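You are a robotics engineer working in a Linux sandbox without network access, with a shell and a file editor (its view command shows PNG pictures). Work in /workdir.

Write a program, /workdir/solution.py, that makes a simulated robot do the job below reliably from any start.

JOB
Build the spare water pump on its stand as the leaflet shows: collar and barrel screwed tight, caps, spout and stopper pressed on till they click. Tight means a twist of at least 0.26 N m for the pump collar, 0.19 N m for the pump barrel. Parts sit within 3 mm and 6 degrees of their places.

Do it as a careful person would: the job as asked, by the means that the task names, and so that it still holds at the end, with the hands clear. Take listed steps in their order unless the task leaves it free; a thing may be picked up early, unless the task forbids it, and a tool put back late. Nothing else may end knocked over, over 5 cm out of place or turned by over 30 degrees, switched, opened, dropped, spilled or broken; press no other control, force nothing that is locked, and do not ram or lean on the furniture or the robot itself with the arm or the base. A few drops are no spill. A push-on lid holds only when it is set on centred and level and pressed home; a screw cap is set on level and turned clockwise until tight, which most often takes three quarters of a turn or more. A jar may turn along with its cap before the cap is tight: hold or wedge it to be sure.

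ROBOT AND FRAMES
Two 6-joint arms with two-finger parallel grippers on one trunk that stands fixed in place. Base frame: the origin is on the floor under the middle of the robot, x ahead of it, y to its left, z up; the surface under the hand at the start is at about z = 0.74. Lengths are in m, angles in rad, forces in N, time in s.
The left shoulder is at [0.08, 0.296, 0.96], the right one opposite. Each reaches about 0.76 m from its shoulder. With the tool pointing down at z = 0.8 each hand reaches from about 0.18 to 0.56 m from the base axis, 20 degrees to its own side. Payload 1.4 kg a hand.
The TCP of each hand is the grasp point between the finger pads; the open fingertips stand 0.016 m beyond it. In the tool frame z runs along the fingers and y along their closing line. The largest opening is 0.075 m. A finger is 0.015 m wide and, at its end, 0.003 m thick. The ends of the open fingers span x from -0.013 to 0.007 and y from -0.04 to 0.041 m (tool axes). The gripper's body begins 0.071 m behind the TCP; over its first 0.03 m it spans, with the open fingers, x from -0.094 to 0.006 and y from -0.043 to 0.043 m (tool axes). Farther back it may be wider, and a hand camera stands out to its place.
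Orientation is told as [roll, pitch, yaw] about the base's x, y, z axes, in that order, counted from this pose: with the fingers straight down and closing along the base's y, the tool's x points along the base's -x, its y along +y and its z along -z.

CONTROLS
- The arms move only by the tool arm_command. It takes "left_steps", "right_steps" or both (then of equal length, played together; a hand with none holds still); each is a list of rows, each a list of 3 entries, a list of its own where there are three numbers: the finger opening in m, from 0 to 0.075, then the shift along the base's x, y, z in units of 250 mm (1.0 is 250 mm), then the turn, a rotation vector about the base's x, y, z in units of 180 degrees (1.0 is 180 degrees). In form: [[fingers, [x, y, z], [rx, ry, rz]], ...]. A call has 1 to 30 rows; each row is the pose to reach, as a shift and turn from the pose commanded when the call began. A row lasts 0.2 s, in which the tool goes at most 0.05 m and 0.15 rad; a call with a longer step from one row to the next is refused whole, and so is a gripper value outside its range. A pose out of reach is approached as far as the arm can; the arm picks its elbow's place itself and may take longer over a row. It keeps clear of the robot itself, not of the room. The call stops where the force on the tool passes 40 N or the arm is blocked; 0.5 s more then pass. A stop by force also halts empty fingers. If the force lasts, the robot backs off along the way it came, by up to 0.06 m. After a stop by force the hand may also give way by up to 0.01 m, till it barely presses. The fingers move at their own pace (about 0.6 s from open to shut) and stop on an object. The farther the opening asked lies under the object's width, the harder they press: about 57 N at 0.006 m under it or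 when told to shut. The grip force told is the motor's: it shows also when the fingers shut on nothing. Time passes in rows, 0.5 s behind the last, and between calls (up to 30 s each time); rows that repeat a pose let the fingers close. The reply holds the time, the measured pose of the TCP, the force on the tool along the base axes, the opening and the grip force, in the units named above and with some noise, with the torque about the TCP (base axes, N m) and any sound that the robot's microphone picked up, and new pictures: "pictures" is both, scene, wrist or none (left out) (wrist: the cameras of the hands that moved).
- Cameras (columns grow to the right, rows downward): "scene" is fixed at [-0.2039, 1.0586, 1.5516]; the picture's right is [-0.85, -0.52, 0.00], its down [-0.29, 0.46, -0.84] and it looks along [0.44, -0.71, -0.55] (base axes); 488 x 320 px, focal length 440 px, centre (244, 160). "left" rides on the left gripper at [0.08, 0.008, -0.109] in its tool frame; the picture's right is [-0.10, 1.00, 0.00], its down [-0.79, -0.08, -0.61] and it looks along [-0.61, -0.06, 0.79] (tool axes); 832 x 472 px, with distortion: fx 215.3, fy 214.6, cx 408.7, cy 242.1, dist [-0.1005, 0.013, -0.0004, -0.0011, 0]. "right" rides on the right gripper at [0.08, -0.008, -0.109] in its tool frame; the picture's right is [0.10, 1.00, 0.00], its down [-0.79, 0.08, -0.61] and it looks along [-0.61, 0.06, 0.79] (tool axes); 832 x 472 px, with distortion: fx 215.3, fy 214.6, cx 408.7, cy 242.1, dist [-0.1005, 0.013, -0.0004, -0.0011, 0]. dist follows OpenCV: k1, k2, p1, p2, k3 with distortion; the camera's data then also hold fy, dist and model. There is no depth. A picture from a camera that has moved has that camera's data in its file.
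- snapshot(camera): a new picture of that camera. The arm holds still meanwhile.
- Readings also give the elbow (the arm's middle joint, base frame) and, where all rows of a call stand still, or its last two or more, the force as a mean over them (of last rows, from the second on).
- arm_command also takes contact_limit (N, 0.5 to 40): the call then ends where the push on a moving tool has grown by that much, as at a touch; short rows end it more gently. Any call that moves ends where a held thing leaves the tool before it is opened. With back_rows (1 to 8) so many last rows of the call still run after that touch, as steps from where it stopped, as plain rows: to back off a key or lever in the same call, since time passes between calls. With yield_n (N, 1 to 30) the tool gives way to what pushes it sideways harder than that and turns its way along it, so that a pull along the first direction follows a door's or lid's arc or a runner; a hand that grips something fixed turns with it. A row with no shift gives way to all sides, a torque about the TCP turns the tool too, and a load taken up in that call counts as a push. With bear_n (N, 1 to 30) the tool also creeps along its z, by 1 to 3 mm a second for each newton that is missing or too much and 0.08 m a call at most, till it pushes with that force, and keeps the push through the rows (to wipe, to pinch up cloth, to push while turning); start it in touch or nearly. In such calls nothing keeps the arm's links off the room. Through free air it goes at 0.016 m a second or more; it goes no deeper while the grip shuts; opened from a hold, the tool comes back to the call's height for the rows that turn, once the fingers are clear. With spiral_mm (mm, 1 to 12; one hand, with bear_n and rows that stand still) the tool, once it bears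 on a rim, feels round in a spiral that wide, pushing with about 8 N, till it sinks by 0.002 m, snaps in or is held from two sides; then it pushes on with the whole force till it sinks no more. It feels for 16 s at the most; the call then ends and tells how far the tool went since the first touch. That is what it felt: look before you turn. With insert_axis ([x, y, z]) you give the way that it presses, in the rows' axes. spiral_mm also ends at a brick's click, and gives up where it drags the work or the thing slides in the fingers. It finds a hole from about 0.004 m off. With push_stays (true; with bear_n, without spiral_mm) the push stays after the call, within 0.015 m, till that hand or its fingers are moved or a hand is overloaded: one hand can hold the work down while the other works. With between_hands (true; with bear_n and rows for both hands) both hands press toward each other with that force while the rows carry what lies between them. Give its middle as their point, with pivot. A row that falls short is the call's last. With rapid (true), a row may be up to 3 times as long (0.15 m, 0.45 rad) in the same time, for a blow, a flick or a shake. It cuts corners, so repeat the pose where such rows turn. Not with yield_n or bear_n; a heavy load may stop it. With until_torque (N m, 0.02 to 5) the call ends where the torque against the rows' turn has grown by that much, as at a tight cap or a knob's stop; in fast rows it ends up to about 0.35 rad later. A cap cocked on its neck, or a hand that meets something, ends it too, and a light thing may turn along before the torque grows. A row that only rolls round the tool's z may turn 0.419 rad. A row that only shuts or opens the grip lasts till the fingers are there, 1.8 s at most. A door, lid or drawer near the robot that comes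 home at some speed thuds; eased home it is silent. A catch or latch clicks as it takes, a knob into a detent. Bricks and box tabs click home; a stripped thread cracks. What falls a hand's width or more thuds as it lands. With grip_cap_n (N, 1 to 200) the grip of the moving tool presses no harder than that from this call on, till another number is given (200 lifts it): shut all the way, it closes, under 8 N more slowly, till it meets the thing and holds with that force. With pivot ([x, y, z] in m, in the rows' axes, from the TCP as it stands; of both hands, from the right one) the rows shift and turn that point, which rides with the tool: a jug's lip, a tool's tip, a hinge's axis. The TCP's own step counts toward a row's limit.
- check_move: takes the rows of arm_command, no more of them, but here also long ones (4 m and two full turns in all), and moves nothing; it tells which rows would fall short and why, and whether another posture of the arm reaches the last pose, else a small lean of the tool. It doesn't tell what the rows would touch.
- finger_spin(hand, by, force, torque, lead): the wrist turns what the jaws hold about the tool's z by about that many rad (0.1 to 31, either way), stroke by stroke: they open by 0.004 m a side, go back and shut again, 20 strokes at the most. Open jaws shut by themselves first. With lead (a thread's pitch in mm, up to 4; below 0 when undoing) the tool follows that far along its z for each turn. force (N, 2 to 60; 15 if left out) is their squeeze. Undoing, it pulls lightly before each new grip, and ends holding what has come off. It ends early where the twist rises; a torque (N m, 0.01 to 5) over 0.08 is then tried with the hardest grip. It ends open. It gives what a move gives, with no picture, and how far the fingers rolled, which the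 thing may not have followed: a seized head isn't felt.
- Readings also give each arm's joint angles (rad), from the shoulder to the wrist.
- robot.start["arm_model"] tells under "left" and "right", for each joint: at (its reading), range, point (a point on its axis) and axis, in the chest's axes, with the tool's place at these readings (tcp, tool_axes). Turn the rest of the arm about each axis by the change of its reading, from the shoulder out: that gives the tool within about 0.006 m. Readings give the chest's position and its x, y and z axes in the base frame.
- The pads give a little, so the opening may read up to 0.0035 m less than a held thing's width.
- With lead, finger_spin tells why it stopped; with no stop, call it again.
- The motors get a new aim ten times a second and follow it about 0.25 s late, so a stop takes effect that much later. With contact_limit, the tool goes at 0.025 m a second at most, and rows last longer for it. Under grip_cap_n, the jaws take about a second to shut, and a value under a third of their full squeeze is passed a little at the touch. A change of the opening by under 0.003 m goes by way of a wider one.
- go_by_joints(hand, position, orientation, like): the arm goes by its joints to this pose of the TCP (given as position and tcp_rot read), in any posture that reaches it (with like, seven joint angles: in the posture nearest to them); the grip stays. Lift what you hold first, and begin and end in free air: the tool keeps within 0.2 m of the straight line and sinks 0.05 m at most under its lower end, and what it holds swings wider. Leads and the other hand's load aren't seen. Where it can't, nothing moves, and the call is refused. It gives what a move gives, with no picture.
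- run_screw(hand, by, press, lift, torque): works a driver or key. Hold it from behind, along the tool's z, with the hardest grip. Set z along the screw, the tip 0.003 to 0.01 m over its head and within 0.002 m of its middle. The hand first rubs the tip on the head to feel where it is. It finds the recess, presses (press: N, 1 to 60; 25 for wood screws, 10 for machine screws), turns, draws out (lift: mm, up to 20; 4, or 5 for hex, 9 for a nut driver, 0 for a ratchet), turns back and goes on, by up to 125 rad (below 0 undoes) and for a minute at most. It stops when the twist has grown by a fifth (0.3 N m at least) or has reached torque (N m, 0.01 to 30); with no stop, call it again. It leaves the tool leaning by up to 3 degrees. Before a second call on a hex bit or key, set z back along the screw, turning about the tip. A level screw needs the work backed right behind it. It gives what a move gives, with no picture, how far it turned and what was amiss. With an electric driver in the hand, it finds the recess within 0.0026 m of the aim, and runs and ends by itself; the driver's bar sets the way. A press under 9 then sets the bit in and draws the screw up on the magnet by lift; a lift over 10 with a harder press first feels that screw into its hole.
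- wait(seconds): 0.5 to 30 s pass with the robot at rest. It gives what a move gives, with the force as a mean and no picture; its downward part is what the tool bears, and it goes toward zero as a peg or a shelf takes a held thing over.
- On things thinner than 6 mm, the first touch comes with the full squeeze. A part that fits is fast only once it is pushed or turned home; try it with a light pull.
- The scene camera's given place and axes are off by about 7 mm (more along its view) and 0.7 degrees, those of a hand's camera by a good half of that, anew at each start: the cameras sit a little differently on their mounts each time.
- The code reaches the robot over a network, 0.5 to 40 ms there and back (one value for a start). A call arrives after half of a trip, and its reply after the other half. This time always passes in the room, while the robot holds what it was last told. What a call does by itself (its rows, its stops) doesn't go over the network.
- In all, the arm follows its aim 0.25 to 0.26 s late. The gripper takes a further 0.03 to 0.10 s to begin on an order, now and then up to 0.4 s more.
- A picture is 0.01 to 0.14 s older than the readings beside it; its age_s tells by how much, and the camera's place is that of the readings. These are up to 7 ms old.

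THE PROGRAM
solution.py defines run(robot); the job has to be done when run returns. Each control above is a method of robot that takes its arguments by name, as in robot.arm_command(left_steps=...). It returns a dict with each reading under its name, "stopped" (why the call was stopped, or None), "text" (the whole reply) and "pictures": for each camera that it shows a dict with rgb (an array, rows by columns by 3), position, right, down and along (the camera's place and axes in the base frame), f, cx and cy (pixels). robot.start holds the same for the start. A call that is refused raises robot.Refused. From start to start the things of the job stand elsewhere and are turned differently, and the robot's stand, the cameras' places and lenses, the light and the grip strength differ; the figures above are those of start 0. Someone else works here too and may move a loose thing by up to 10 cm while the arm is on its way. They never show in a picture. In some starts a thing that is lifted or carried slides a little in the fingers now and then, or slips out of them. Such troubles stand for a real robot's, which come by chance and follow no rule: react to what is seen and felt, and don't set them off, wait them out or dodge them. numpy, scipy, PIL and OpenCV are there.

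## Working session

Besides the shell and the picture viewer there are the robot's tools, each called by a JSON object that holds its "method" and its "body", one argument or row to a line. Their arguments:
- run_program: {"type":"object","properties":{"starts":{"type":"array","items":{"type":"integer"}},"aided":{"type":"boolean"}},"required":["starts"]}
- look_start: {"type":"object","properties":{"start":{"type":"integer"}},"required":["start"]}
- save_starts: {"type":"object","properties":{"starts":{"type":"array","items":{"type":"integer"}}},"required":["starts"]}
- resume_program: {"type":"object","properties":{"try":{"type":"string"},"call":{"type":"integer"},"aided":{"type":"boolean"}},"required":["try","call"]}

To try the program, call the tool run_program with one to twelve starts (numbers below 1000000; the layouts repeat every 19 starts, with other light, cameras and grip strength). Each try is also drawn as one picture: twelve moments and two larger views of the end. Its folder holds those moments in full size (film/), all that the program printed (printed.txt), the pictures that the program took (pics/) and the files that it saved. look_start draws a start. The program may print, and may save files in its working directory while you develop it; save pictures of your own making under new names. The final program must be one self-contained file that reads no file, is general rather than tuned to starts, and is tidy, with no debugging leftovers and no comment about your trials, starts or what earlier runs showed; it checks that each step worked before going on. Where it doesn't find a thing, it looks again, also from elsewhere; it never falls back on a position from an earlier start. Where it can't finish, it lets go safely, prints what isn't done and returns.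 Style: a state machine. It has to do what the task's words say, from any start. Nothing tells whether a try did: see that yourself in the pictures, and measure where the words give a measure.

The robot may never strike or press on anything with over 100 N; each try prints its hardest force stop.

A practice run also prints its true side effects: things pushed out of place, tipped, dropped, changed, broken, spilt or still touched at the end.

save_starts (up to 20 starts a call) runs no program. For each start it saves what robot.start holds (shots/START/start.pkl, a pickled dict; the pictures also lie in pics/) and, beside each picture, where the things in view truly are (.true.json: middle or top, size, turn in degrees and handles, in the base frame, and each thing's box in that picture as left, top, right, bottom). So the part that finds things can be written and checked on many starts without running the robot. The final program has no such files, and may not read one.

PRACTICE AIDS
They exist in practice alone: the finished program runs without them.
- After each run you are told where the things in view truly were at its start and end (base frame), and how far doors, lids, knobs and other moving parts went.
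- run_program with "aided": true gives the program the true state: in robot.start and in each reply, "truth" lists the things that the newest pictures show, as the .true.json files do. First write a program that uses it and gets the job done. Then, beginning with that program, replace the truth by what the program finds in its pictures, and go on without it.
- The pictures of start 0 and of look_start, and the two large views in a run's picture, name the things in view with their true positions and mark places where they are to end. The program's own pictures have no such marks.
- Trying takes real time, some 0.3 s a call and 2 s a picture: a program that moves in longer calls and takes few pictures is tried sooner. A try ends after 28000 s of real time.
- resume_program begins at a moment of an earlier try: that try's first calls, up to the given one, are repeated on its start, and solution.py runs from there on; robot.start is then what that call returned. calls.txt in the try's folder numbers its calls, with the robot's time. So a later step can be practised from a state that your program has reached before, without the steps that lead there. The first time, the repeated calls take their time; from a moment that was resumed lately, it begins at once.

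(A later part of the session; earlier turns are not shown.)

```bash
cd /workdir; cat src/70_job.py
```

```text
# ---------------------------------------------------------------- the job

class Job:
    """The state machine. Each state is a method that returns the next state, or None at the end.

    survey -> plan -> (arrange -> slide) -> pick -> deliver -> set_down or fit -> (screw) -> check -> plan ... finish
    A setback in any state leads through recover back to plan; too many of them lead to give_up."""

    # Arm, place, yaw and pitch of the views that together cover the bench.
    SURVEY = ((1, (0.32, -0.28, 0.95), 0, 0), (1, (0.40, -0.28, 0.96), 0, -0.5), (0, (0.38, 0.10, 0.97), -0.3, -0.5),
              (0, (0.40, 0.40, 0.96), 0.1, -0.5), (0, (0.32, 0.42, 0.95), 0, 0), (1, (0.38, -0.02, 0.97), 0.3, -0.5))
    TIGHT, PATIENCE = 0.3, 14

    def __init__(self, robot):
        self.cell = Cell(robot)
        self.planner, self.todo, self.tries = Planner(self.cell), list(self.cell.parts.values()), Counter()
        self.errand = self.leg = self.prices = self.turner = None
        self.slid = self.resisted = False

    def run(self):
        state = self.survey
        while state:
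            try:
                state = state()
            except (Setback, self.cell.robot.Refused) as trouble:
                print(f"Setback: {trouble}.")
                state = self.recover if self.patient() else self.give_up

    def patient(self):
        """Count an attempt at the present step; tells whether another is allowed."""
        self.tries[len(self.todo)] += 1
        return self.tries[len(self.todo)] <= self.PATIENCE

    # ---- states

    def survey(self):
        cell, start = self.cell, self.cell.robot.start
        cell.board.put(None, board_guess([arm.view(start) for arm in cell.arms], [cell.hands()] * 2), doubt(40, 1, 0.05, 5))
        cell.take_stock([(arm, cell.readings, start) for arm in cell.arms] + self.tour(0))
        return self.plan

    def search(self):
        """Look over the bench again, each time from other places."""
        self.tries["search"] += 1
        for arm in self.cell.arms:
            self.park(arm)
        self.cell.take_stock(self.tour(self.tries["search"]))
        if not (self.todo[0].known and self.cell.stand.known):
            self.tries[len(self.todo)] += 3
            raise Setback(f"the {(self.todo[0] if self.cell.stand.known else self.cell.stand).name} wasn't found")
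        return self.plan

    def plan(self):
        cell = self.cell
        if not self.todo:
            return self.finish
        part = self.todo[0]
        if any(arm.held for arm in cell.arms):
            return self.deliver
        if not (part.known and cell.stand.known) or not self.tries["search"] and len(cell.things()) < len(STEPS) + 2:
            return self.search
        if not self.patient():
            return self.give_up
        for arm in cell.arms:
            self.park(arm)
        if part is cell.stand:
            return self.arrange
        if part.parent is cell.stand and STEPS[part.name].joint == "screwed" and self.seated(part, 0.009):
            return self.screw
        for later in self.planner.hemmed(self.todo) if part.name == "tube" else ():
            self.errand = functools.partial(self.planner.aside, later)
            if not self.tries[later, "aside"] and self.errand().cost < np.inf:
                self.tries[later, "aside"] += 1
                return self.pick
        prices = self.planner.spin_prices(cell.stand.pose()) if part.name == "collar" else None
        self.errand = lambda: self.planner.route(part, prices)
        return self.pick

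    def arrange(self):
        """Leave the stand where it is if the arms can work on it; otherwise clear a lane and slide it nearer."""
        planner = self.planner
        for place, blockers in [] if self.slid or planner.workable() else planner.berths()[:30]:
            self.leg = planner.shove(place)
            if self.leg.cost < np.inf and not blockers:
                return self.slide
            if self.leg.cost < np.inf:
                self.errand = functools.partial(planner.aside, blockers[0], planner.lane(place))
                if self.errand().cost < np.inf:
                    return self.pick
        self.todo.pop(0)
        return self.plan

    def slide(self):
        """Take most of the stand's weight, and slide it over the board."""
        arm, end = self.leg.start.arm, self.leg.end
        self.take(self.leg.start)
        arm.move(0.016 * UP)
        arm.go(arm.line(arm.aim, lifted(arm.aim_for(end.tool()), 0.016), 0.006))
        arm.straight(lifted(arm.pose(), end.tool()[2, 3] - arm.pose()[2, 3]))
        self.slid = True
        self.let_go(end, self.cell.board, doubt(3, 0.3, 0.1, 3))
        self.cell.see(arm, [self.cell.stand])
        return self.plan

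    def pick(self):
        start = self.errand().start
        if start is None:
            raise Setback("no way was found to move the next part")
        self.take(start)
        start.arm.move(start.site.way)
        self.cell.inspect(start.arm)
        return self.deliver

    def deliver(self):
        """Choose the way on for the part as it really sits in the fingers."""
        self.leg = self.errand()
        if self.leg.cost == np.inf:
            self.leg = self.planner.aside(self.holder().held)
        if self.leg.cost == np.inf:
            raise Setback(f"there is no place for the {self.holder().held.name}")
        return self.fit if self.leg.end.site.seat else self.set_down

    def set_down(self):
        end = self.leg.end
        arm, part = end.arm, end.site.part
        self.park(self.cell.other(arm))
        self.travel(arm, end.gate())
        self.cell.inspect(arm)
        arm.settle(lifted(end.tool(), 0.006), tries=1)
        arm.glide(lifted(end.tool(), -0.004))
        self.let_go(end, self.cell.board, doubt(1.5, 0.3, 0.1, 3))
        self.cell.see(arm, [part])
        return self.plan

    def fit(self):
        """Line the part up over its seat with both cameras, lower it, and press it if it's one that clicks."""
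        cell, end = self.cell, self.leg.end
        arm, part, step = end.arm, end.site.part, STEPS[end.site.part.name]
        mouth, clicks = step.mouth - step.seat - step.early, cell.clicks
        self.park(cell.other(arm))
        self.travel(arm, end.gate())
        cell.inspect(arm, self.hosts(part))
        self.watch(cell.other(arm), carry(end.target(), mouth * UP), end)
        for _ in range(3):
            self.line_up(end, mouth + 0.003)
            if self.lower(end, clicks) and (step.joint != "pressed" or self.press(end, clicks)):
                break
            arm.relax()
            arm.glide(lifted(end.tool(), mouth + 0.008))
            cell.inspect(arm, self.hosts(part))
        else:
            raise Setback(f"the {part.name} doesn't go in")
        drop = step.early if step.joint == "laid" else 0
        self.let_go(end, cell.stand, doubt(1.5, 2.5, 1.5, 2), drop)
        self.turner, self.resisted = None, False
        return self.check

    def screw(self):
        """One clockwise stroke. The part is tight when it resists, and after a fresh grip resists harder at once."""
        cell, part = self.cell, self.todo[0]
        self.tries[part] += 1
        if self.tries[part] > 40:
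            return self.give_up
        _, stance, sweep = self.planner.stroke(part)
        arm = stance.arm
        if arm is self.turner:
            back = heading((stance.tool() @ inverse(arm.pose()))[:, 0])
            arm.move(self.planner.rise(part))
            arm.go(self.circle(arm, lifted(stance.tool(), self.planner.rise(part)[2]),
                               np.linspace(-((back + 0.8) % (2 * np.pi) - 0.8), 0, 26)))
            cell.find_spin(arm, part)
        else:
            self.come_over(stance, cell.find_spin)
        self.turner = None
        self.close_on(stance)
        before, pace = arm.pose(), 3 * DEG if self.resisted else 6 * DEG
        aims = self.circle(arm, lifted(before, -0.01), -np.arange(pace, min(sweep, 29.5 * pace), pace))
        aims[0][:3, :3] = turn(-pace * UP) @ arm.aim[:3, :3]
        stop = arm.call(aims, until_torque=self.TIGHT + 0.15 * self.resisted)
        turned = (1 - heading((arm.pose() @ inverse(before))[:, 0])) % (2 * np.pi) - 1
        part.local = lifted(part.local, -PITCH * turned / (2 * np.pi)) @ pose(turn(-turned * UP))
        cell.belief.loosen(part, doubt(0.3, 0.7, 0.3, 3))
        arm.relax()
        arm.release(stance.opening)
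        resisted, self.resisted, self.turner = self.resisted, "torque" in (stop or ""), arm
        if stop and not self.resisted:
            raise Setback(f"the {arm.side} arm was stopped: {stop}")
        if resisted and self.resisted and turned < 20 * DEG:
            arm.move(0.035 * UP)
            self.turner = None
            return functools.partial(self.check, tight=True)
        return self.screw

    def check(self, tight=False):
        """See that the part sits where it belongs; if not, it is planned for again."""
        cell, part = self.cell, self.todo[0]
        step, shown = STEPS[part.name], []
        for arm in cell.arms:
            if np.linalg.norm(arm.camera.place() - part.place()) < 0.42:
                shown.append(cell.see(arm, self.hosts(part) + [part]).get(part))
        scores = [score for score in shown if score is not None]
        if scores and max(scores) < part.least:
            cell.lose(part)
            raise Setback(f"the {part.name} isn't on the pump")
        if step.joint == "screwed" and not tight:
            return self.plan
        if not self.seated(part, 0.0025):
            raise Setback(f"the {part.name} doesn't sit right")
        seat = inverse(cell.stand.pose()) @ cell.seat(part)
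        part.put(cell.stand, pose(turn(heading(part.local[:, 0]) * UP), (seat + part.local)[:3, 3] / 2),
                 doubt(0.3, 0.4, 0.3, 1))
        print(f"The {part.name} is in place.")
        self.todo.pop(0)
        return self.plan

    def recover(self):
        """Stop pressing and back away upward."""
        self.turner = None
        for arm in self.cell.arms:
            if arm.held is self.cell.stand:
                self.cell.lose(arm.held)
            if np.abs(arm.joints() - arm.home).max() > 0.15:
                arm.opening = arm.opening if arm.held else max(arm.opening, arm.gap + MM)
                arm.relax()
                if not arm.held:
                    arm.release(arm.gap + 0.014)
                arm.move(0.035 * UP)
        return self.plan

    def give_up(self):
        """Put down what is held, clear the hands, and tell what is left to do."""
        steps = [functools.partial(self.park, arm) for arm in self.cell.arms]
        for step in [self.put_away, self.put_away] + steps:
            try:
                step()
            except (Setback, self.cell.robot.Refused) as trouble:
                print(f"Setback: {trouble}.")
        print("Not done: " + (", ".join(part.name for part in self.todo) or "clearing the hands") + ".")

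    def finish(self):
        for arm in self.cell.arms:
            self.park(arm)
        print("The pump is built.")

    # ---- moves that the states share

    def holder(self):
        return next((arm for arm in self.cell.arms if arm.held), None)

    def hosts(self, part):
        """The parts by which the seat is found in a picture."""
        return list(dict.fromkeys([self.cell.stand, self.cell.parts[STEPS[part.name].host]]))

    def seated(self, part, over):
        """Whether a part is believed to be centred and level on its seat, and not more than so much over it."""
        offset = inverse(self.cell.seat(part)) @ part.pose()
        return np.hypot(*offset[:2, 3]) < 2.5 * MM and -2.5 * MM < offset[2, 3] < over and tilt(offset) < 5 * DEG

    def travel(self, arm, goal):
        transit = Transit(self.cell, arm)
        path = transit.path(goal)
        if not path:
            raise Setback(f"the {arm.side} arm has no clear way")
        transit.go(path)

    def park(self, arm):
        if np.abs(arm.joints() - arm.home).max() > 0.15:
            self.travel(arm, arm.error.correct(arm.kinematics.forward(arm.home))[0])

    def tour(self, round_):
        """Pictures of the whole bench; later rounds are taken from a little aside."""
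        shots, aside = [], min(round_, 1) * 0.035 * turn(2.4 * round_ * UP)[:, 0]
        for index, place, yaw, pitch in self.SURVEY:
            arm = self.cell.arms[index]
            arm.opening = Arm.OPEN
            self.travel(arm, pose(hand_axes(yaw, pitch), place + aside * [0.5, 1.5, 0]))
            shots.append((arm, self.cell.readings, self.cell.robot.snapshot(camera=arm.side)))
        return shots

    def come_over(self, stance, look):
        """Bring the hand over a part and see exactly where it is."""
        cell, arm, part = self.cell, stance.arm, stance.site.part
        self.park(cell.other(arm))
        arm.opening, expected = stance.opening, part.local
        self.travel(arm, stance.gate())
        for _ in range(2):
            before = inverse(arm.pose()) @ stance.tool()
            look(arm, part)
            moved = inverse(expected) @ part.local
            if not (part.known and cell.stand.known) or np.linalg.norm(moved[:3, 3]) > 0.012 or moved.trace() < 3.95:
                raise Setback(f"the {part.name} has moved")
            change = np.linalg.norm((inverse(arm.pose()) @ stance.tool() - before)[:3, 3])
            arm.settle(stance.gate(), tries=1)
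            if change < 0.003:
                break

    def close_on(self, stance):
        arm, step = stance.arm, STEPS[stance.site.part.name]
        arm.settle(stance.tool(), 1.2 * MM)
        arm.grip(0, grip_cap_n=30 if step.joint == "laid" else 50)
        if not -4.5 * MM < arm.gap - step.width < 2 * MM:
            raise Setback(f"the fingers didn't close on the {step.name}")

    def take(self, stance):
        self.come_over(stance, lambda arm, part: self.cell.see(arm, [part]))
        self.close_on(stance)
        stance.arm.hold(stance.site.part, carry(stance.spin @ stance.hold, PAD * UP))

    def let_go(self, stance, parent, sigma, drop=0):
        """Leave the held part standing at the stance's site, and draw the hand back."""
        arm, part = stance.arm, stance.arm.held
        arm.relax()
        now, target = (inverse(parent.pose()) @ T for T in (part.pose(), stance.target()))
        part.put(parent, pose(turn(heading(now[:, 0]) * UP), (*now[:2, 3], target[2, 3] - drop)), sigma)
        arm.held = None
        arm.release(stance.opening)
        arm.move(min(stance.site.way[2], 0.045) * UP)

    def put_away(self):
        if self.holder():
            self.leg = self.planner.aside(self.holder().held)
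            if self.leg.end:
                self.set_down()

    def watch(self, arm, point, stance):
        """Send an arm to look at a point from where it isn't in the way of the other's work."""
        skin = hand_skin(round(stance.opening, 2))
        lookouts = self.planner.lookouts(arm, point, [carry(lifted(stance.tool(), height), skin) for height in (0, 0.04)])
        arm.opening = Arm.NARROW
        transit = Transit(self.cell, arm)
        transit.go(next(filter(None, (transit.path(goal, (1,)) for goal in lookouts[:12:2])), []))

    def line_up(self, stance, height):
        """Bring the held part to rest over its seat, until new pictures show no offset."""
        cell, arm, part = self.cell, stance.arm, stance.arm.held
        for attempt in range(4):
            for eye in (cell.other(arm), arm)[:1 + bool(attempt)]:
                cell.see(eye, self.hosts(part) + [part])
            if not cell.stand.known:
                raise Setback("the stand has moved")
            offset = (inverse(stance.target()) @ part.pose())[:3, 3] - height * UP
            if np.hypot(*offset[:2]) > 0.25 * MM or abs(offset[2]) > 2 * MM:
                arm.settle(lifted(stance.tool(), height), 0.3 * MM, 3 if attempt else 2)
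            if attempt and np.hypot(*offset[:2]) < 1.2 * MM:
                return

    def lower(self, stance, clicks):
        """Let the part down in short stages; where it stands on an edge, rock it about. Tells if it got down."""
        arm, part = stance.arm, stance.arm.held
        enough, rocked = 3.5 * MM if STEPS[part.name].joint == "pressed" else 1.2 * MM, 0

        def height():
            return (inverse(stance.target()) @ part.pose())[2, 3]

        while height() > enough and self.cell.clicks == clicks:
            before = height()
            if rocked:
                arm.rock(lifted(stance.tool(), before - 0.005), rocked * 1.2 * MM)
            else:
                arm.glide(lifted(stance.tool(), max(before - 0.009, -0.004)))
            rocked = 0 if height() < before - 1.5 * MM else rocked + 1
            if rocked > 3:
                return height() < enough + MM
        return True

    def press(self, stance, clicks):
        """Push harder and harder until the part clicks."""
        arm = stance.arm
        force = arm.force[2]
        for depth in np.arange(0.008, 0.05, 0.005):
            if self.cell.clicks > clicks or arm.force[2] - force > 28:
                break
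            arm.glide(lifted(stance.tool(), -depth), 0.4, 5)
        return self.cell.clicks > clicks

    def circle(self, arm, tool, angles):
        """Aims that turn a pose of the tool about the pump's axis."""
        stand = self.cell.stand.pose()
        return [arm.aim_for(about(stand[:3, 3], angle * stand[:3, 2]) @ tool) for angle in angles]


def run(robot):
    Job(robot).run()
```

```bash
cd /workdir; cat dev/ed.py dev/trace_.py dev/replay.py dev/t38.py dev/dev_solution.py dev/build.sh dev/tp.sh; ls dev runs | head -120
```

```text
import glob
def sub(p,a,b,n=1):
    p=glob.glob(f'/workdir/src/{p}*.py')[0]; s=open(p).read(); assert s.count(a)>=1,(p,a); assert n!=1 or s.count(a)==1,('ambiguous',p,a); open(p,'w').write(s.replace(a,b))
def between(p,a,b,new):
    p=glob.glob(f'/workdir/src/{p}*.py')[0]; s=open(p).read(); i=s.index(a); j=s.index(b,i) if b else len(s); open(p,'w').write(s[:i]+new+s[j:])
from lab import *
import traceback,resource
G=Job.__init__.__globals__
def pitch(h): return round(float(np.degrees(np.arcsin(np.clip(-h[2,0],-1,1)))))
def mm(v): return '('+','.join('%.1f'%(x*1000) for x in v)+')'
class Tap2:
    def __init__(s,robot): s.r=robot; s.start=robot.start; s.Refused=robot.Refused; s.n=0; s.f=open('tap.txt','w'); s.truth={}; s.log=[]; s.pic=0; s.k=open('replies.pkl','wb')
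    def __getattr__(s,name):
        def f(**kw):
            o=getattr(s.r,name)(**kw); s.n+=1
            for t in o.get('truth',[]) or []: s.truth[NAMES.get(t['name'],t['name'])]=t
            pickle.dump((name,kw,{k:(v if k!='pictures' else {c:{a:(cv2.imencode('.png',b)[1] if a=='rgb' else b) for a,b in p.items()} for c,p in (v or {}).items()}) for k,v in o.items()}),s.k); s.k.flush()
            k=' '.join('%s=%s'%(a[:5],len(b) if a.endswith('steps') else b) for a,b in kw.items())
            side='right' if 'right_steps' in kw or kw.get('hand')=='right' else 'left'
            keep=[l for l in o['text'].split('\n') if l and not l.startswith(('left_','right_','chest','time_s')) and 'joints allow' not in l and 'taken' not in l]
            s.f.write('%d %s %s | %s\n'%(s.n,k,' '.join(str(o.get(side+x)).replace(' ','') for x in('_position','_contact_force','_wrist_torque','_finger_gap')) if side+'_position' in o else '',' / '.join(keep)[:300])); s.f.flush()
            return o
        return f
    def mark(s,*a): s.f.write('## '+' '.join(map(str,a))+'\n'); s.f.flush()
def traced(robot,quiet=True):
    tap=Tap2(robot); job=Job(tap); cell=job.cell; brief=[]
    def wrapd(obj,name,f,after=None):
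        g=getattr(obj,name)
        def h(*a,**k):
            if f: f(*a,**k)
            r=g(*a,**k)
            if after: after(r,*a,**k)
            return r
        setattr(obj,name,h)
    for st in 'survey search arrange slide pick set_down fit screw check recover give_up finish'.split():
        wrapd(job,st,lambda st=st,**k: tap.mark('STATE',st,job.todo[0].name if job.todo else ''))
    def took(st): s='%s:%s%d'%(st.site.part.name[:5],st.arm.side[0].upper(),pitch(st.hold)); brief.append(s); tap.mark('take',s,'open %.0f cost %.1f'%(1000*(st.opening-STEPS[st.site.part.name].width),st.cost))
    wrapd(job,'take',took)
    def rel(p):
        if p.name=='stand' or not cell.stand.known: return ''
        D=inverse(cell.seat(p))@p.pose(); s=''
        if np.hypot(*D[:2,3])<0.03: s=' seat%s t%.1f'%(mm(cell.seat(p)[:3,:3]@D[:3,3]),tilt(D)/DEG)
        if p.parent in [a.tool for a in cell.arms]: s+=' inhand%s p%.1f'%(mm(carry(p.local,STEPS[p.name].grip*UP)),np.degrees(np.arcsin(-p.local[0,2])))
        return s
    def seen(r,arm,focus=(),view=None):
        tap.mark('see',arm.side[0],' '.join('%s %.2f'%(b.name[:5],x) for b,x in r.items()),rel(focus[-1]) if focus else '')
    wrapd(cell,'see',None,seen)
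    for a in cell.arms:
        for nm in('glide','rock'): wrapd(a,nm,None,lambda r,*x,a=a,nm=nm,**k: tap.mark(nm,rel(a.held)) if a.held else None)
        wrapd(a,'settle',None,lambda r,g,*x,a=a,**k: tap.mark('settle',mm((a.pose()-g)[:3,3]),'lag',mm(a.lag[:3])))
    wrapd(job,'line_up',lambda *a: brief.append('u'))
    for a in cell.arms: wrapd(a,'rock',lambda *x: brief.append('r'))
    wrapd(job,'screw',lambda: brief.append('s')); wrapd(job,'slide',lambda: brief.append('SLIDE')); wrapd(job,'search',lambda: brief.append('SEARCH'))
    def pr(*a):
        s=' '.join(map(str,a)); tap.mark('PRINT',s)
        if 'in place' not in s: brief.append('<%d %s>'%(tap.n,s[:110]))
    G['print']=pr
    try: job.run()
    except Exception: brief.append(traceback.format_exc()[-600:])
    del G['print']
    out=''
    for b in brief: out+=b if len(b)==1 else ' '+b+(' ' if b[0]!='<' else '')
    print(out.replace('  ',' '),'calls',tap.n,'cpu %.0f mem %d'%(time.process_time(),resource.getrusage(0).ru_maxrss/1000))
import os,sys,glob,pickle,time
from lab import *
import lab
from rl import replies,unpack
class Stop(BaseException): pass
class Player:
    class Refused(Exception): pass
    def __init__(s,run,stop):
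        s.R=replies(run); s.n=0; s.stop=stop; s.start=s.R[0] or None
        f=glob.glob(f'/workdir/runs/{run}/start.pkl')
        s.start=unpack(pickle.load(open(f[0],'rb'))) if f else load_start(int(run.split('start')[1]))
    def __getattr__(s,name):
        def f(**kw):
            s.n+=1
            if s.n>s.stop or s.n>=len(s.R): raise Stop
            assert s.R[s.n][0]==name,(s.n,name,s.R[s.n][0])
            return unpack(s.R[s.n][2])
        return f
def version(v):
    G={'__name__':'v'}
    for f in sorted(glob.glob(f'/workdir/ver/{v}/*.py' if v else '/workdir/src/*.py')): exec(compile(open(f).read(),f,'exec'),G)
    return G
def rep(run,stop,hook=None,v='run'):
    G=version(run[:3] if v=='run' else v); P=Player(run,stop); job=G['Job'](P); job.G=G
    if hook: hook(job,P)
    try: job.run()
    except Stop: pass
    return job,P
def truth(P,n,*names):
    for k in range(n,0,-1):
        t=[(NAMES[t['name']],t['centre'],t['foot_top_z'][0],t['yaw'],t.get('tilt')) for t in P.R[k][2].get('truth',[]) if NAMES.get(t['name']) in names]
        if t: return k,t
from replay import *
def pics(run,calls,n=2,box=(100,0,730,440),scale=1.25,gain=1.5):
    ims=[]
    def hook(job,P):
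        st=job.cell.study
        def study(arm,view,*a,**k):
            r=st(arm,view,*a,**k)
            if P.n in calls:
                im=draw(view,job.cell.things()+[arm.fingers],job.cell.things()+job.cell.hands(),scale=scale,gain=gain,box=box)
                cv2.putText(im,str(P.n),(5,25),0,0.8,(255,255,0),2); got[P.n]=im
            return r
        job.cell.study=study
    got={}
    job,P=rep(run,max(calls),hook); sheet(got.values(),n); return job,P
def raw(run,calls,n=2,box=(100,0,730,440),scale=1.25,gain=1.5):
    R=replies(run); ims=[]
    for c in calls:
        p=list(unpack(R[c][2])['pictures'].values())[0]['rgb']; x0,y0,x1,y1=box
        im=cv2.resize(np.clip(p[y0:y1,x0:x1]*gain,0,255).astype(np.uint8),None,fx=scale,fy=scale,interpolation=cv2.INTER_CUBIC); cv2.putText(im,str(c),(5,25),0,0.8,(255,255,0),2); ims.append(im)
    sheet(ims,n)
def track(run,name,lo=0,hi=9999):
    last=None
    for k,r in enumerate(replies(run)):
        if r and lo<=k<=hi:
            for t in r[2].get('truth',[]):
                if NAMES.get(t['name'])==name:
                    s=(t['centre'],t['foot_top_z'],t['yaw'],t.get('tilt'))
                    if s!=last: print(k,*s)
                    last=s
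def merged(run,name,lo,hi,hosts=('stand',)):
    R=replies(run); last=None; n=0; T={}
    for l in open(f'/workdir/runs/{run}/tap.txt'):
        if l[0].isdigit():
            n=int(l.split()[0]); f=l.split()[-0:]; force=[w for w in l.split('|')[0].split() if w.startswith('[')]; note=l.split('|')[1].strip().replace('stops so far: 1','')[:70]
            for t in R[n][2].get('truth',[]): T[NAMES.get(t['name'])]=t
            if force: fz=force[1]
            if note and lo<=n<=hi: print('   ',n,note)
        elif lo<=n<=hi:
            t=T[name]; s=T['stand']['centre']
            w=l[3:].strip()
            if w.startswith('see'): w=' '.join(w.split()[:2])+' '+' '.join(a+b for a,b in zip(w.split(),w.split()[1:]) if a==name[:5].strip())+' '+w[w.find('seat'):]*('seat' in w)
            print(n,w[:110],'| %d,%d,%d t%d'%(1000*(t['centre'][0]-s[0]),1000*(t['centre'][1]-s[1]),1000*(t['foot_top_z'][0]-0.749-STEPS[name].seat),t['tilt']),fz if w[:4] in('glid','rock') else '')
import sys; sys.path.insert(0,'/workdir/dev')
from trace_ import traced
def run(robot): traced(robot)
#!/bin/bash
cd /workdir; cat src/*.py > solution.py; python -c "import ast;ast.parse(open('solution.py').read())"; wc -l solution.py
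#!/bin/bash
# tp.sh run from to : marks and calls of tap.txt, short
awk -v a=$2 -v b=$3 '/^[0-9]/{n=$1} n>=a&&n<=b' /workdir/runs/$1/tap.txt | sed -e 's/ | $//' -e 's/stops so far: [0-9]*//' -e 's/; the commanded pose is now the measured one//' -e 's/\] \[[-0-9.,]*\] \(0\.0[0-9]*\)/] \1/' | grep -v "camer=" | cut -c1-${4:-170}
dev:
__pycache__
basic.py
build.sh
cal1.pkl
cal1.py
cal2.pkl
cal2.py
cal3.py
calib.pkl
cam.py
dev_solution.py
dry.py
ed.py
fing.pkl
fitter.py
half.py
id1.py
id2.py
kin.py
lab.py
mk.py
par.sh
plot.py
replay.py
rl.py
shapefit.py
shapes.py
t1.py
t10.py
t11.py
t12.py
t13.py
t14.py
t15.py
t16.py
t17.py
t18.py
t19.py
t2.py
t20.py
t21.py
t22.py
t23.py
t24.py
t25.py
t3.py
t30.py
t31.py
t32.py
t33.py
t34.py
t35.py
t36.py
t37.py
t38.py
t39.py
t4.py
t40.py
t41.py
t42.py
t5.py
t6.py
t7.py
t8.py
t9.py
tp.sh
trace_.py
truth.py
views0.pkl

runs:
002_start1
003_start0
004_start0
005_start0
006_start0
008_start0
009_start0
010_start0
010_start1
011_start0
012_start0
013_start0
014_start0
014_start1
015_start0
016_start0
017_start0
018_start0
019_start0
020_start0
021_start0
022_start0
023_start0
024_start0
024_start2
025_start0
026_start0
026_start1
026_start2
026_start3
026_start4
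026_start5
026_start6
026_start7
026_start8
026_start9
027_start10
027_start11
027_start12
027_start13
027_start14
027_start15
027_start16
027_start17
027_start18
028_start0
029_start0
029_start5
```

```bash
cd /workdir; cat dev/lab.py dev/t39.py dev/t40.py dev/t41.py dev/t42.py; ls runs/031_start31 runs/031_start31/film; grep -v "^ *$" runs/031_start31/printed.txt | tail -40
```

```text
import glob,pickle,sys,time
for _f in sorted(glob.glob('/workdir/src/*.py')): exec(compile(open(_f).read(),_f,'exec'))
np.set_printoptions(precision=4,suppress=True,linewidth=200)
NAMES={'pump stand':'stand','neck seal':'seal','dip tube':'tube','valve pin':'pin','coil spring':'spring','pump bellows':'bellows','pump plunger':'plunger','pump collar':'collar','valve cap':'valve cap','pump barrel':'barrel','push cap':'push cap','vent stopper':'stopper','pump board':'board','pump spout':'spout'}
def true_poses(truth):
    OFF={'collar':shift(0,0.0016,0),'spout':shift(0,0.0343,0)}
    return {NAMES[t['name']]:pose(turn([0,0,t['yaw']*DEG]),[*t['centre'][:2],t['foot_top_z'][0]])@OFF.get(NAMES[t['name']],np.eye(4)) for t in truth if t['name'] in NAMES}
class Fake:
    def __init__(s,start): s.start=start
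def load_start(n): return pickle.load(open(f'/workdir/shots/{n}/start.pkl','rb'))
def draw(view,bodies,others=None,scale=3,gain=1.5,box=None):
    im=np.clip(view.image*gain,0,255).astype(np.uint8)
    O=[view.outline(b,others or bodies) for b in bodies]
    if box is None: box=(0,0,im.shape[1],im.shape[0])
    x0,y0,x1,y1=map(int,box)
    im=cv2.warpAffine(im,np.array([[scale,0,(0.5-x0)*scale-0.5],[0,scale,(0.5-y0)*scale-0.5]],float),(int((x1-x0)*scale),int((y1-y0)*scale)),flags=cv2.INTER_CUBIC)
    for o in O:
        for p in o.pixels:
            q=((p-[x0,y0]+0.5)*scale-0.5)
            cv2.circle(im,(int(q[0]*16),int(q[1]*16)),12,(255,0,255),-1,cv2.LINE_AA,4)
    return im
def crop(view,body,bodies,size=300,half=None,gain=1.5):
    c=carry(body.pose(),body.middle);p=view.pixels(c);half=int(half or 1.15*body.size*view.focal[0]/np.linalg.norm(c-view.camera.place())+4)
    p=np.rint(p)
    return cv2.resize(draw(view,bodies,scale=size/2/half,box=(p[0]-half,p[1]-half,p[0]+half,p[1]+half),gain=gain),(size,size))
def sheet(ims,n,path='/workdir/v/a.png'):
    ims=list(ims)
    while len(ims)%n: ims.append(ims[0]*0)
    cv2.imwrite(path,np.vstack([np.hstack(ims[i:i+n]) for i in range(0,len(ims),n)])[...,::-1])
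def see(cell,A,bodies=None):
    v=A.look(); B=[b for b in cell.parts.values() if b.known]
    vis=[b for b in sorted(bodies or B,key=lambda b:-b.size) if v.covers(b.place()) and (bodies or v.pixels(b.place())[1]<215)]
    ok=[b for b in vis if v.locate(b,B)]
    v.agreed=v.fit(ok,B) if ok else {}
    return v
def aided(robot):
    cell=Cell(robot); TP=true_poses(robot.start['truth'])
    for n,b in cell.parts.items():
        if n in TP: b.put(None,TP[n],doubt(0.4,0.3,0.05,0.5)); b.known=True
    B=[b for b in cell.parts.values() if b.known]
    for A in cell.arms.values():
        v=View(robot.start['pictures'][A.side],A.camera)
        vis=[b for b in sorted(B,key=lambda b:-b.size) if v.covers(b.place()) and v.pixels(b.place())[1]<215]
        ok=[b for b in vis if v.locate(b,B)]
        if ok: v.fit(ok,B)
    return cell
def at(x,y,z,yaw=0,pitch=0,roll=0): return pose(hand_axes(yaw,pitch,roll),[x,y,z])
def bearing(A,p): return heading(np.array(p[:2])-A.kinematics.base[:2])
def facing(A,p,z,dyaw=0,pitch=0): return at(p[0],p[1],z,bearing(A,p)+dyaw,pitch)
def up(T,h): return shift(z=h)@T
def best_yaw(cell,A,b,z,pitch=0,half=0.03,span=1.6):
    p=b.place(); best=None
    for d in np.arange(-span,span+0.01,0.2):
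        T=facing(A,p,z,d,pitch)
        if min(A.kinematics.room(T),A.kinematics.room(up(T,0.06)))<0.05: continue
        pts=carry(T,[(x,s*(half+0.004),0) for x in(-0.04,-0.02,0,0.006) for s in(-1,1)])
        c=min([np.linalg.norm(pts[:,:2]-o.place()[:2],axis=1).min()-o.size*0.75 for o in cell.parts.values() if o is not b and o.known])
        sc=min(c,0.015)-0.003*abs(d)
        if best is None or sc>best[0]: best=(sc,d)
    return facing(A,p,z,best[1],pitch)
def pick(cell,A,b,height,width,pitch=0,force=20,dyaw=None,offset=(0,0,0)):
    z=b.place()[2]+height
    G=best_yaw(cell,A,b,z,pitch,width/2+0.008) if dyaw is None else facing(A,b.place(),z,dyaw,pitch)
    rel=inverse(pose(t=b.place()))@G@shift(*offset)
    goal=lambda: pose(t=b.place())@rel
    A.opening=min(0.075,width+0.018)
    top=b.place()[2]+b.middle[2]*2
    H=A.pose().copy(); H[2,3]=max(H[2,3],0.90); H2=goal(); H2[2,3]=max(0.90,z)
    A.travel(H,H2,up(goal(),top+0.03-z)); see(cell,A)
    A.settle(up(goal(),top+0.022-z),tries=1)
    A.settle(goal(),tries=2)
    o=A.grip(0.0,rows=7,grip_cap_n=force)
    b.attach(A.tool,doubt(1,1,2,2))
    print('pick',b.name,'gap',A.gap,o[A.side+'_gripper_force'],o['stopped'],'local',b.local[:3,3]*1000)
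    return goal

class Tap:
    """logs every call"""
    def __init__(s,robot): s.r=robot; s.start=robot.start; s.Refused=robot.Refused; s.n=0; s.f=open('tap.txt','w'); s.truth={}
    def __getattr__(s,name):
        def f(**kw):
            o=getattr(s.r,name)(**kw); s.n+=1
            for t in o.get('truth',[]) or []: s.truth[NAMES.get(t['name'],t['name'])]=t
            k={a:(len(b) if a.endswith('steps') else b) for a,b in kw.items()}
            side='right' if 'right_steps' in kw or kw.get('hand')=='right' else 'left'
            keep=[l for l in o['text'].split('\n') if not l.startswith(('left_','right_','chest','time_s')) and 'joints allow' not in l]
            s.f.write('%d %s %s t=%s %s | %s\n'%(s.n,name,k,o.get('time_s'),' '.join(str(o.get(side+x)).replace(' ','') for x in('_position','_tcp_rot','_contact_force','_wrist_torque','_finger_gap','_gripper_force')) if 'time_s' in o and side+'_position' in o else '',str(o.get('stopped') or '')+' / '.join(keep)[:600])); s.f.flush()
            return o
        return f
    def mark(s,*a): s.f.write('## '+' '.join(map(str,a))+'\n')
def see(cell,A,bodies=None,fingers=True):
    v=A.look(); B=[b for b in cell.parts.values() if b.known]+[a.fingers for a in cell.arms.values()]
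    vis=[b for b in sorted(bodies or B[:-2],key=lambda b:-b.size) if v.covers(b.place()) and (bodies or v.pixels(b.place())[1]<215)]
    if fingers: vis=[A.fingers]+vis
    ok=[b for b in vis if v.locate(b,B)]
    v.agreed=v.fit(ok,B) if ok else {}
    return v
def true_rel(tap,a,b):
    t,u=tap.truth[a],tap.truth[b]; return [round((t['centre'][k]-u['centre'][k])*1000) for k in(0,1)],round((t['foot_top_z'][0]-u['foot_top_z'][0])*1000),t['tilt'],t['yaw']
def aim_part(A,b,target,free_spin=True):
    """tool pose that takes the held body to the target pose"""
    T=b.pose()
    if free_spin: target=pose(turn(swing(T[:3,2],target[:3,2]))@T[:3,:3],target[:3,3])
    return target@inverse(T)@A.pose()
def offset(b,target):
    D=inverse(target)@b.pose(); return 'off %s lean %.1f'%(np.round(target[:3,:3]@D[:3,3]*1000,1),tilt(D)/DEG)

def checkpoint(cell,name):
    r=cell.robot; cell.robot=None; rep=cell.reply; cell.reply=None
    pickle.dump((cell,r.n,r.truth),open('/workdir/ck/%s.pkl'%name,'wb')); cell.robot=r; cell.reply=rep; print('CHECKPOINT',name,r.n)
def restore(robot,name):
    cell,n,tr=pickle.load(open('/workdir/ck/%s.pkl'%name,'rb')); robot.n=n; robot.truth=tr; cell.robot=robot; return cell
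K=[0]
def shot(cell,A,bs,tag=''):
    v=see(cell,A,bs); K[0]+=1
    cv2.imwrite('s%02d.png'%K[0],draw(v,bs+[A.fingers],[b for b in cell.parts.values() if b.known]+[A.fingers],box=(300,110,520,330))[...,::-1])
    cell.robot.mark('shot',K[0],tag,{b.name:float(round(a,2)) for b,a in v.agreed.items()}); return v
def bring(cell,A,b,seat,hover,refs,dyaw=0,pitch=0):
    cell.robot.mark('bring',b.name); S=cell.parts['stand']
    H=A.pose().copy(); H[2,3]=max(0.90,H[2,3]+(0.06 if H[2,3]<0.9 else 0)); A.follow(A.line(A.aim,A.reading_for(H),0.03)); shot(cell,A,[b],'held')
    G=facing(A,S.place(),0.9,dyaw,pitch); G=pose(G[:3,:3],G[:3,3]+up(seat(),hover)[:3,3]-(G@b.local)[:3,3])
    H[2,3]=G[2,3]+0.015
    A.travel(H,up(G,0.015)); shot(cell,A,[b]+refs,'over')
    A.settle(aim_part(A,b,up(seat(),hover)),tries=2); shot(cell,A,[b]+refs,'hover')
    A.settle(aim_part(A,b,up(seat(),hover)),tries=3); print(b.name,offset(b,up(seat(),hover)),true_rel(cell.robot,b.name,'stand'))
def leave(cell,A,b,w,refs=()):
    S=cell.parts['stand']
    A.grip(min(0.075,w+0.014)); b.attach(S,doubt(1,3,1,3)); A.follow(A.line(A.aim,up(A.pose()*0+A.read,0.04),0.02)); shot(cell,A,[b,S,*refs],'left'); print('END',b.name,true_rel(cell.robot,b.name,'stand'),b.local[:3,3]*1000)
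def screw(cell,A,b,G0,limit,strokes=6,push=0.014,first=True):
    S=cell.parts['stand']; robot=cell.robot
    for stroke in range(strokes):
        c=S.place()
        if stroke or not first:
            A.grip(0.075); A.travel(up(A.pose(),0.045),up(G0,0.045)); see(cell,A,[S]); G0=up(G0,-0.0015); G0[:2,3]=S.place()[:2]; A.settle(up(G0,0.035),tries=1); A.settle(G0,tries=2); A.grip(0,rows=7)
        o=A.call([A.reading_for(about(c,[0,0,-np.pi/30*k])@up(G0,-push)) for k in range(1,30)],until_torque=limit)
        t=A.torque[2]; A.look(); print(stroke,o['stopped'],t,A.force,true_rel(robot,b.name,'stand'),robot.truth['stand']['yaw'])
        if o['stopped']: break
def push(cell,A,b,seat,n,step=0.004,maxf=40):
    line=''
    for i in range(n):
        o=A.call([up(A.aim,-step/2),up(A.aim,-step)]); D=inverse(seat())@b.pose()
        line+=' (%.1f,%.1f,%.1f|%.0fN)'%(*(b.place()-seat()[:3,3])*1000,A.force[2])+('CLICK' if 'snap' in o['text'] else '')
        if A.force[2]>maxf or 'snap' in o['text'] or o['stopped']: break
    print(line,o['stopped'] or '')
def load_survey(n):
    return pickle.load(open(glob.glob(f'/workdir/runs/02[67]_start{n}/survey.pkl')[0],'rb'))
class Fixed:
    def __init__(s,T): s.T=T
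    def pose(s): return s.T
    def place(s): return s.T[:3,3]
from t38 import *
import re
for s in map(str,sys.argv[1:]):
    run=glob.glob(f'/workdir/runs/{s}')[0].split('/')[-1]; R=replies(run); T={}; out=[]; cur=None; n=0
    for l in open(f'/workdir/runs/{run}/tap.txt'):
        if l[0].isdigit():
            n=int(l.split()[0])
            for t in R[n][2].get('truth',[]): T[NAMES.get(t['name'])]=t
        elif l.startswith('## STATE'): state,name=l.split()[2],' '.join(l.split()[3:])
        elif l.startswith('## take'): out.append('\n  '+l.split('take ')[1].split(' open')[0]); k=0
        elif l.startswith('## see') and 'inhand' in l and k<4:
            k+=1; m=re.search(r'inhand\((.*),(.*),(.*)\) p(.*)',l); x,y,z,p=map(float,m.groups())
            sc=re.search(name[:5].strip()+r' +([\d.]+)',l)
            e=re.search(r'seat\((.*?),(.*?),(.*?)\) t([\d.]+)',l); err=''
            if e and k==4 or e and k==2:
                t=T[name]; st=T['stand']['centre']
                err=' dz%+.0f t%.0f/%d'%(float(e.group(3))-1000*(t['foot_top_z'][0]-0.749-STEPS[name].seat),float(e.group(4)),t['tilt'])
            out.append(' %s%s(%.0f,%.0f)p%.0f%s'%(l.split()[2],sc.group(1)[1:] if sc else '-',x,z,p,err))
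    print(run,''.join(out))
from replay import *
def moves(run):
    P=Player(run,1); cell=Cell(P); out=[]
    for n,(name,kw,o) in enumerate(P.R[1:],1):
        if name!='arm_command': continue
        side='left' if 'left_steps' in kw else 'right'; arm=cell.arms[side=='right']; K=arm.kinematics
        rows=kw[side+'_steps']; A=[pose(turn(np.array(r)*np.pi)@arm.aim[:3,:3],arm.aim[:3,3]+np.array(t)*0.25) for f,t,r in rows]
        roll,pitch,yaw=o[side+'_tcp_rot']; read=pose(hand_axes(yaw,pitch,roll),o[side+'_position'])
        q0=arm.q if hasattr(arm,'q') else K.joints(arm.aim); a0=K.joints(arm.aim)
        stop=o['stopped'] or 'out of reach' in o['text']
        arm.q=K.joints(read); Q=np.array([K.joints(T) for T in A])
        out.append(dict(n=n,side=side,q0=q0,a0=a0,Q=Q,q=arm.q,stop=bool(stop),force=np.array(o[side+'_contact_force']),torque=np.array(o[side+'_wrist_torque']),gap=o[side+'_finger_gap'],kw={k:v for k,v in kw.items() if 'steps' not in k},K=K,t=o['time_s'],ja=o[side+'_joint angles']))
        arm.aim=read if stop else A[-1]
    return out
if __name__=='__main__':
    D={s:moves(f'031_start{s}') for s in (20,21,22,25,29,31,34)}; D[0]=moves('030_start0')
    for d in D.values():
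        for m in d: m.pop('K')
    pickle.dump(D,open('/workdir/ck/moves.pkl','wb'))
import pickle,numpy as np
np.set_printoptions(precision=1,suppress=True,linewidth=200)
D=pickle.load(open('/workdir/ck/moves.pkl','rb'))
for s,d in D.items():
  for side in('left','right'):
    tr=[m for m in d if m['side']==side and not m['stop'] and len(m['Q'])>8 and np.abs(m['Q'][-1]-m['Q'][-2]).max()<1e-6 and not m['kw']]
    if len(tr)<8: continue
    e=np.array([m['Q'][-1]-m['q'] for m in tr])*1000; v=np.array([m['Q'][-1]-m['Q'][-5] for m in tr])
    band=[];sag=[]
    for j in range(6):
        p,n=e[v[:,j]>0.02,j],e[v[:,j]<-0.02,j]
        band.append((np.median(p)-np.median(n))/2 if len(p) and len(n) else np.nan); sag.append((np.median(p)+np.median(n))/2 if len(p) and len(n) else np.nan)
    st=[m for m in d if m['side']==side and not m['stop'] and len(m['Q'])==13 and np.abs(m['Q'][-1]-m['Q'][-2]).max()>1e-4]
    es=np.array([m['Q'][-1]-m['q'] for m in st])*1000
    print(s,side[0],len(tr),'band',np.array(band),'sag',np.array(sag),'| settled',len(st),*( (np.median(es,0),'sd',1.48*np.median(abs(es-np.median(es,0)),0)) if len(st)>5 else ()))
import pickle,numpy as np
np.set_printoptions(precision=0,suppress=True,linewidth=200)
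D=pickle.load(open('/workdir/ck/moves.pkl','rb'))
for s,lo,hi in ((25,519,523),(34,329,333),(25,235,239),(25,247,259)):
    for m in D[s]:
        if lo<=m['n']<=hi and m['side']=='left': print(s,m['n'],len(m['Q']),'q',np.round(m['q']*1000),'aim-q',(m['Q'][-1]-m['q'])*1000,'daim',(m['Q'][-1]-m['a0'])*1000,m['force'],'t',m['t'])
    print()
runs/031_start31:
calls.txt
film
film.png
pics
printed.txt
replies.pkl
solution.py
tap.txt

runs/031_start31/film:
00_0s.png
01_56s.png
02_114s.png
03_181s.png
04_268s.png
05_430s.png
06_603s.png
07_937s.png
08_1110s.png
09_1304s.png
10_1603s.png
11_1868s.png
 bello:L0 SLIDE stand:R24 <40 Setback: the fingers didn't close on the stand.> SLIDE stand:R24 seal:L12 ur colla:L12 ussssss tube:L24 u pin:L12 urr valve:R12 ur sprin:L12 u bello:L12 u plung:R12 u barre:R12 ussssss push :R12 u spout:R12 u stopp:R0 urrrurrrurrr <606 Setback: the stopper doesn't go in.>urrrurrrurrr <685 Setback: the stopper doesn't sit right.> stopp:R0 urr <731 Setback: the stopper doesn't sit right.> stopp:R0 u <768 The pump is built.> calls 768 cpu 143 mem 215
```

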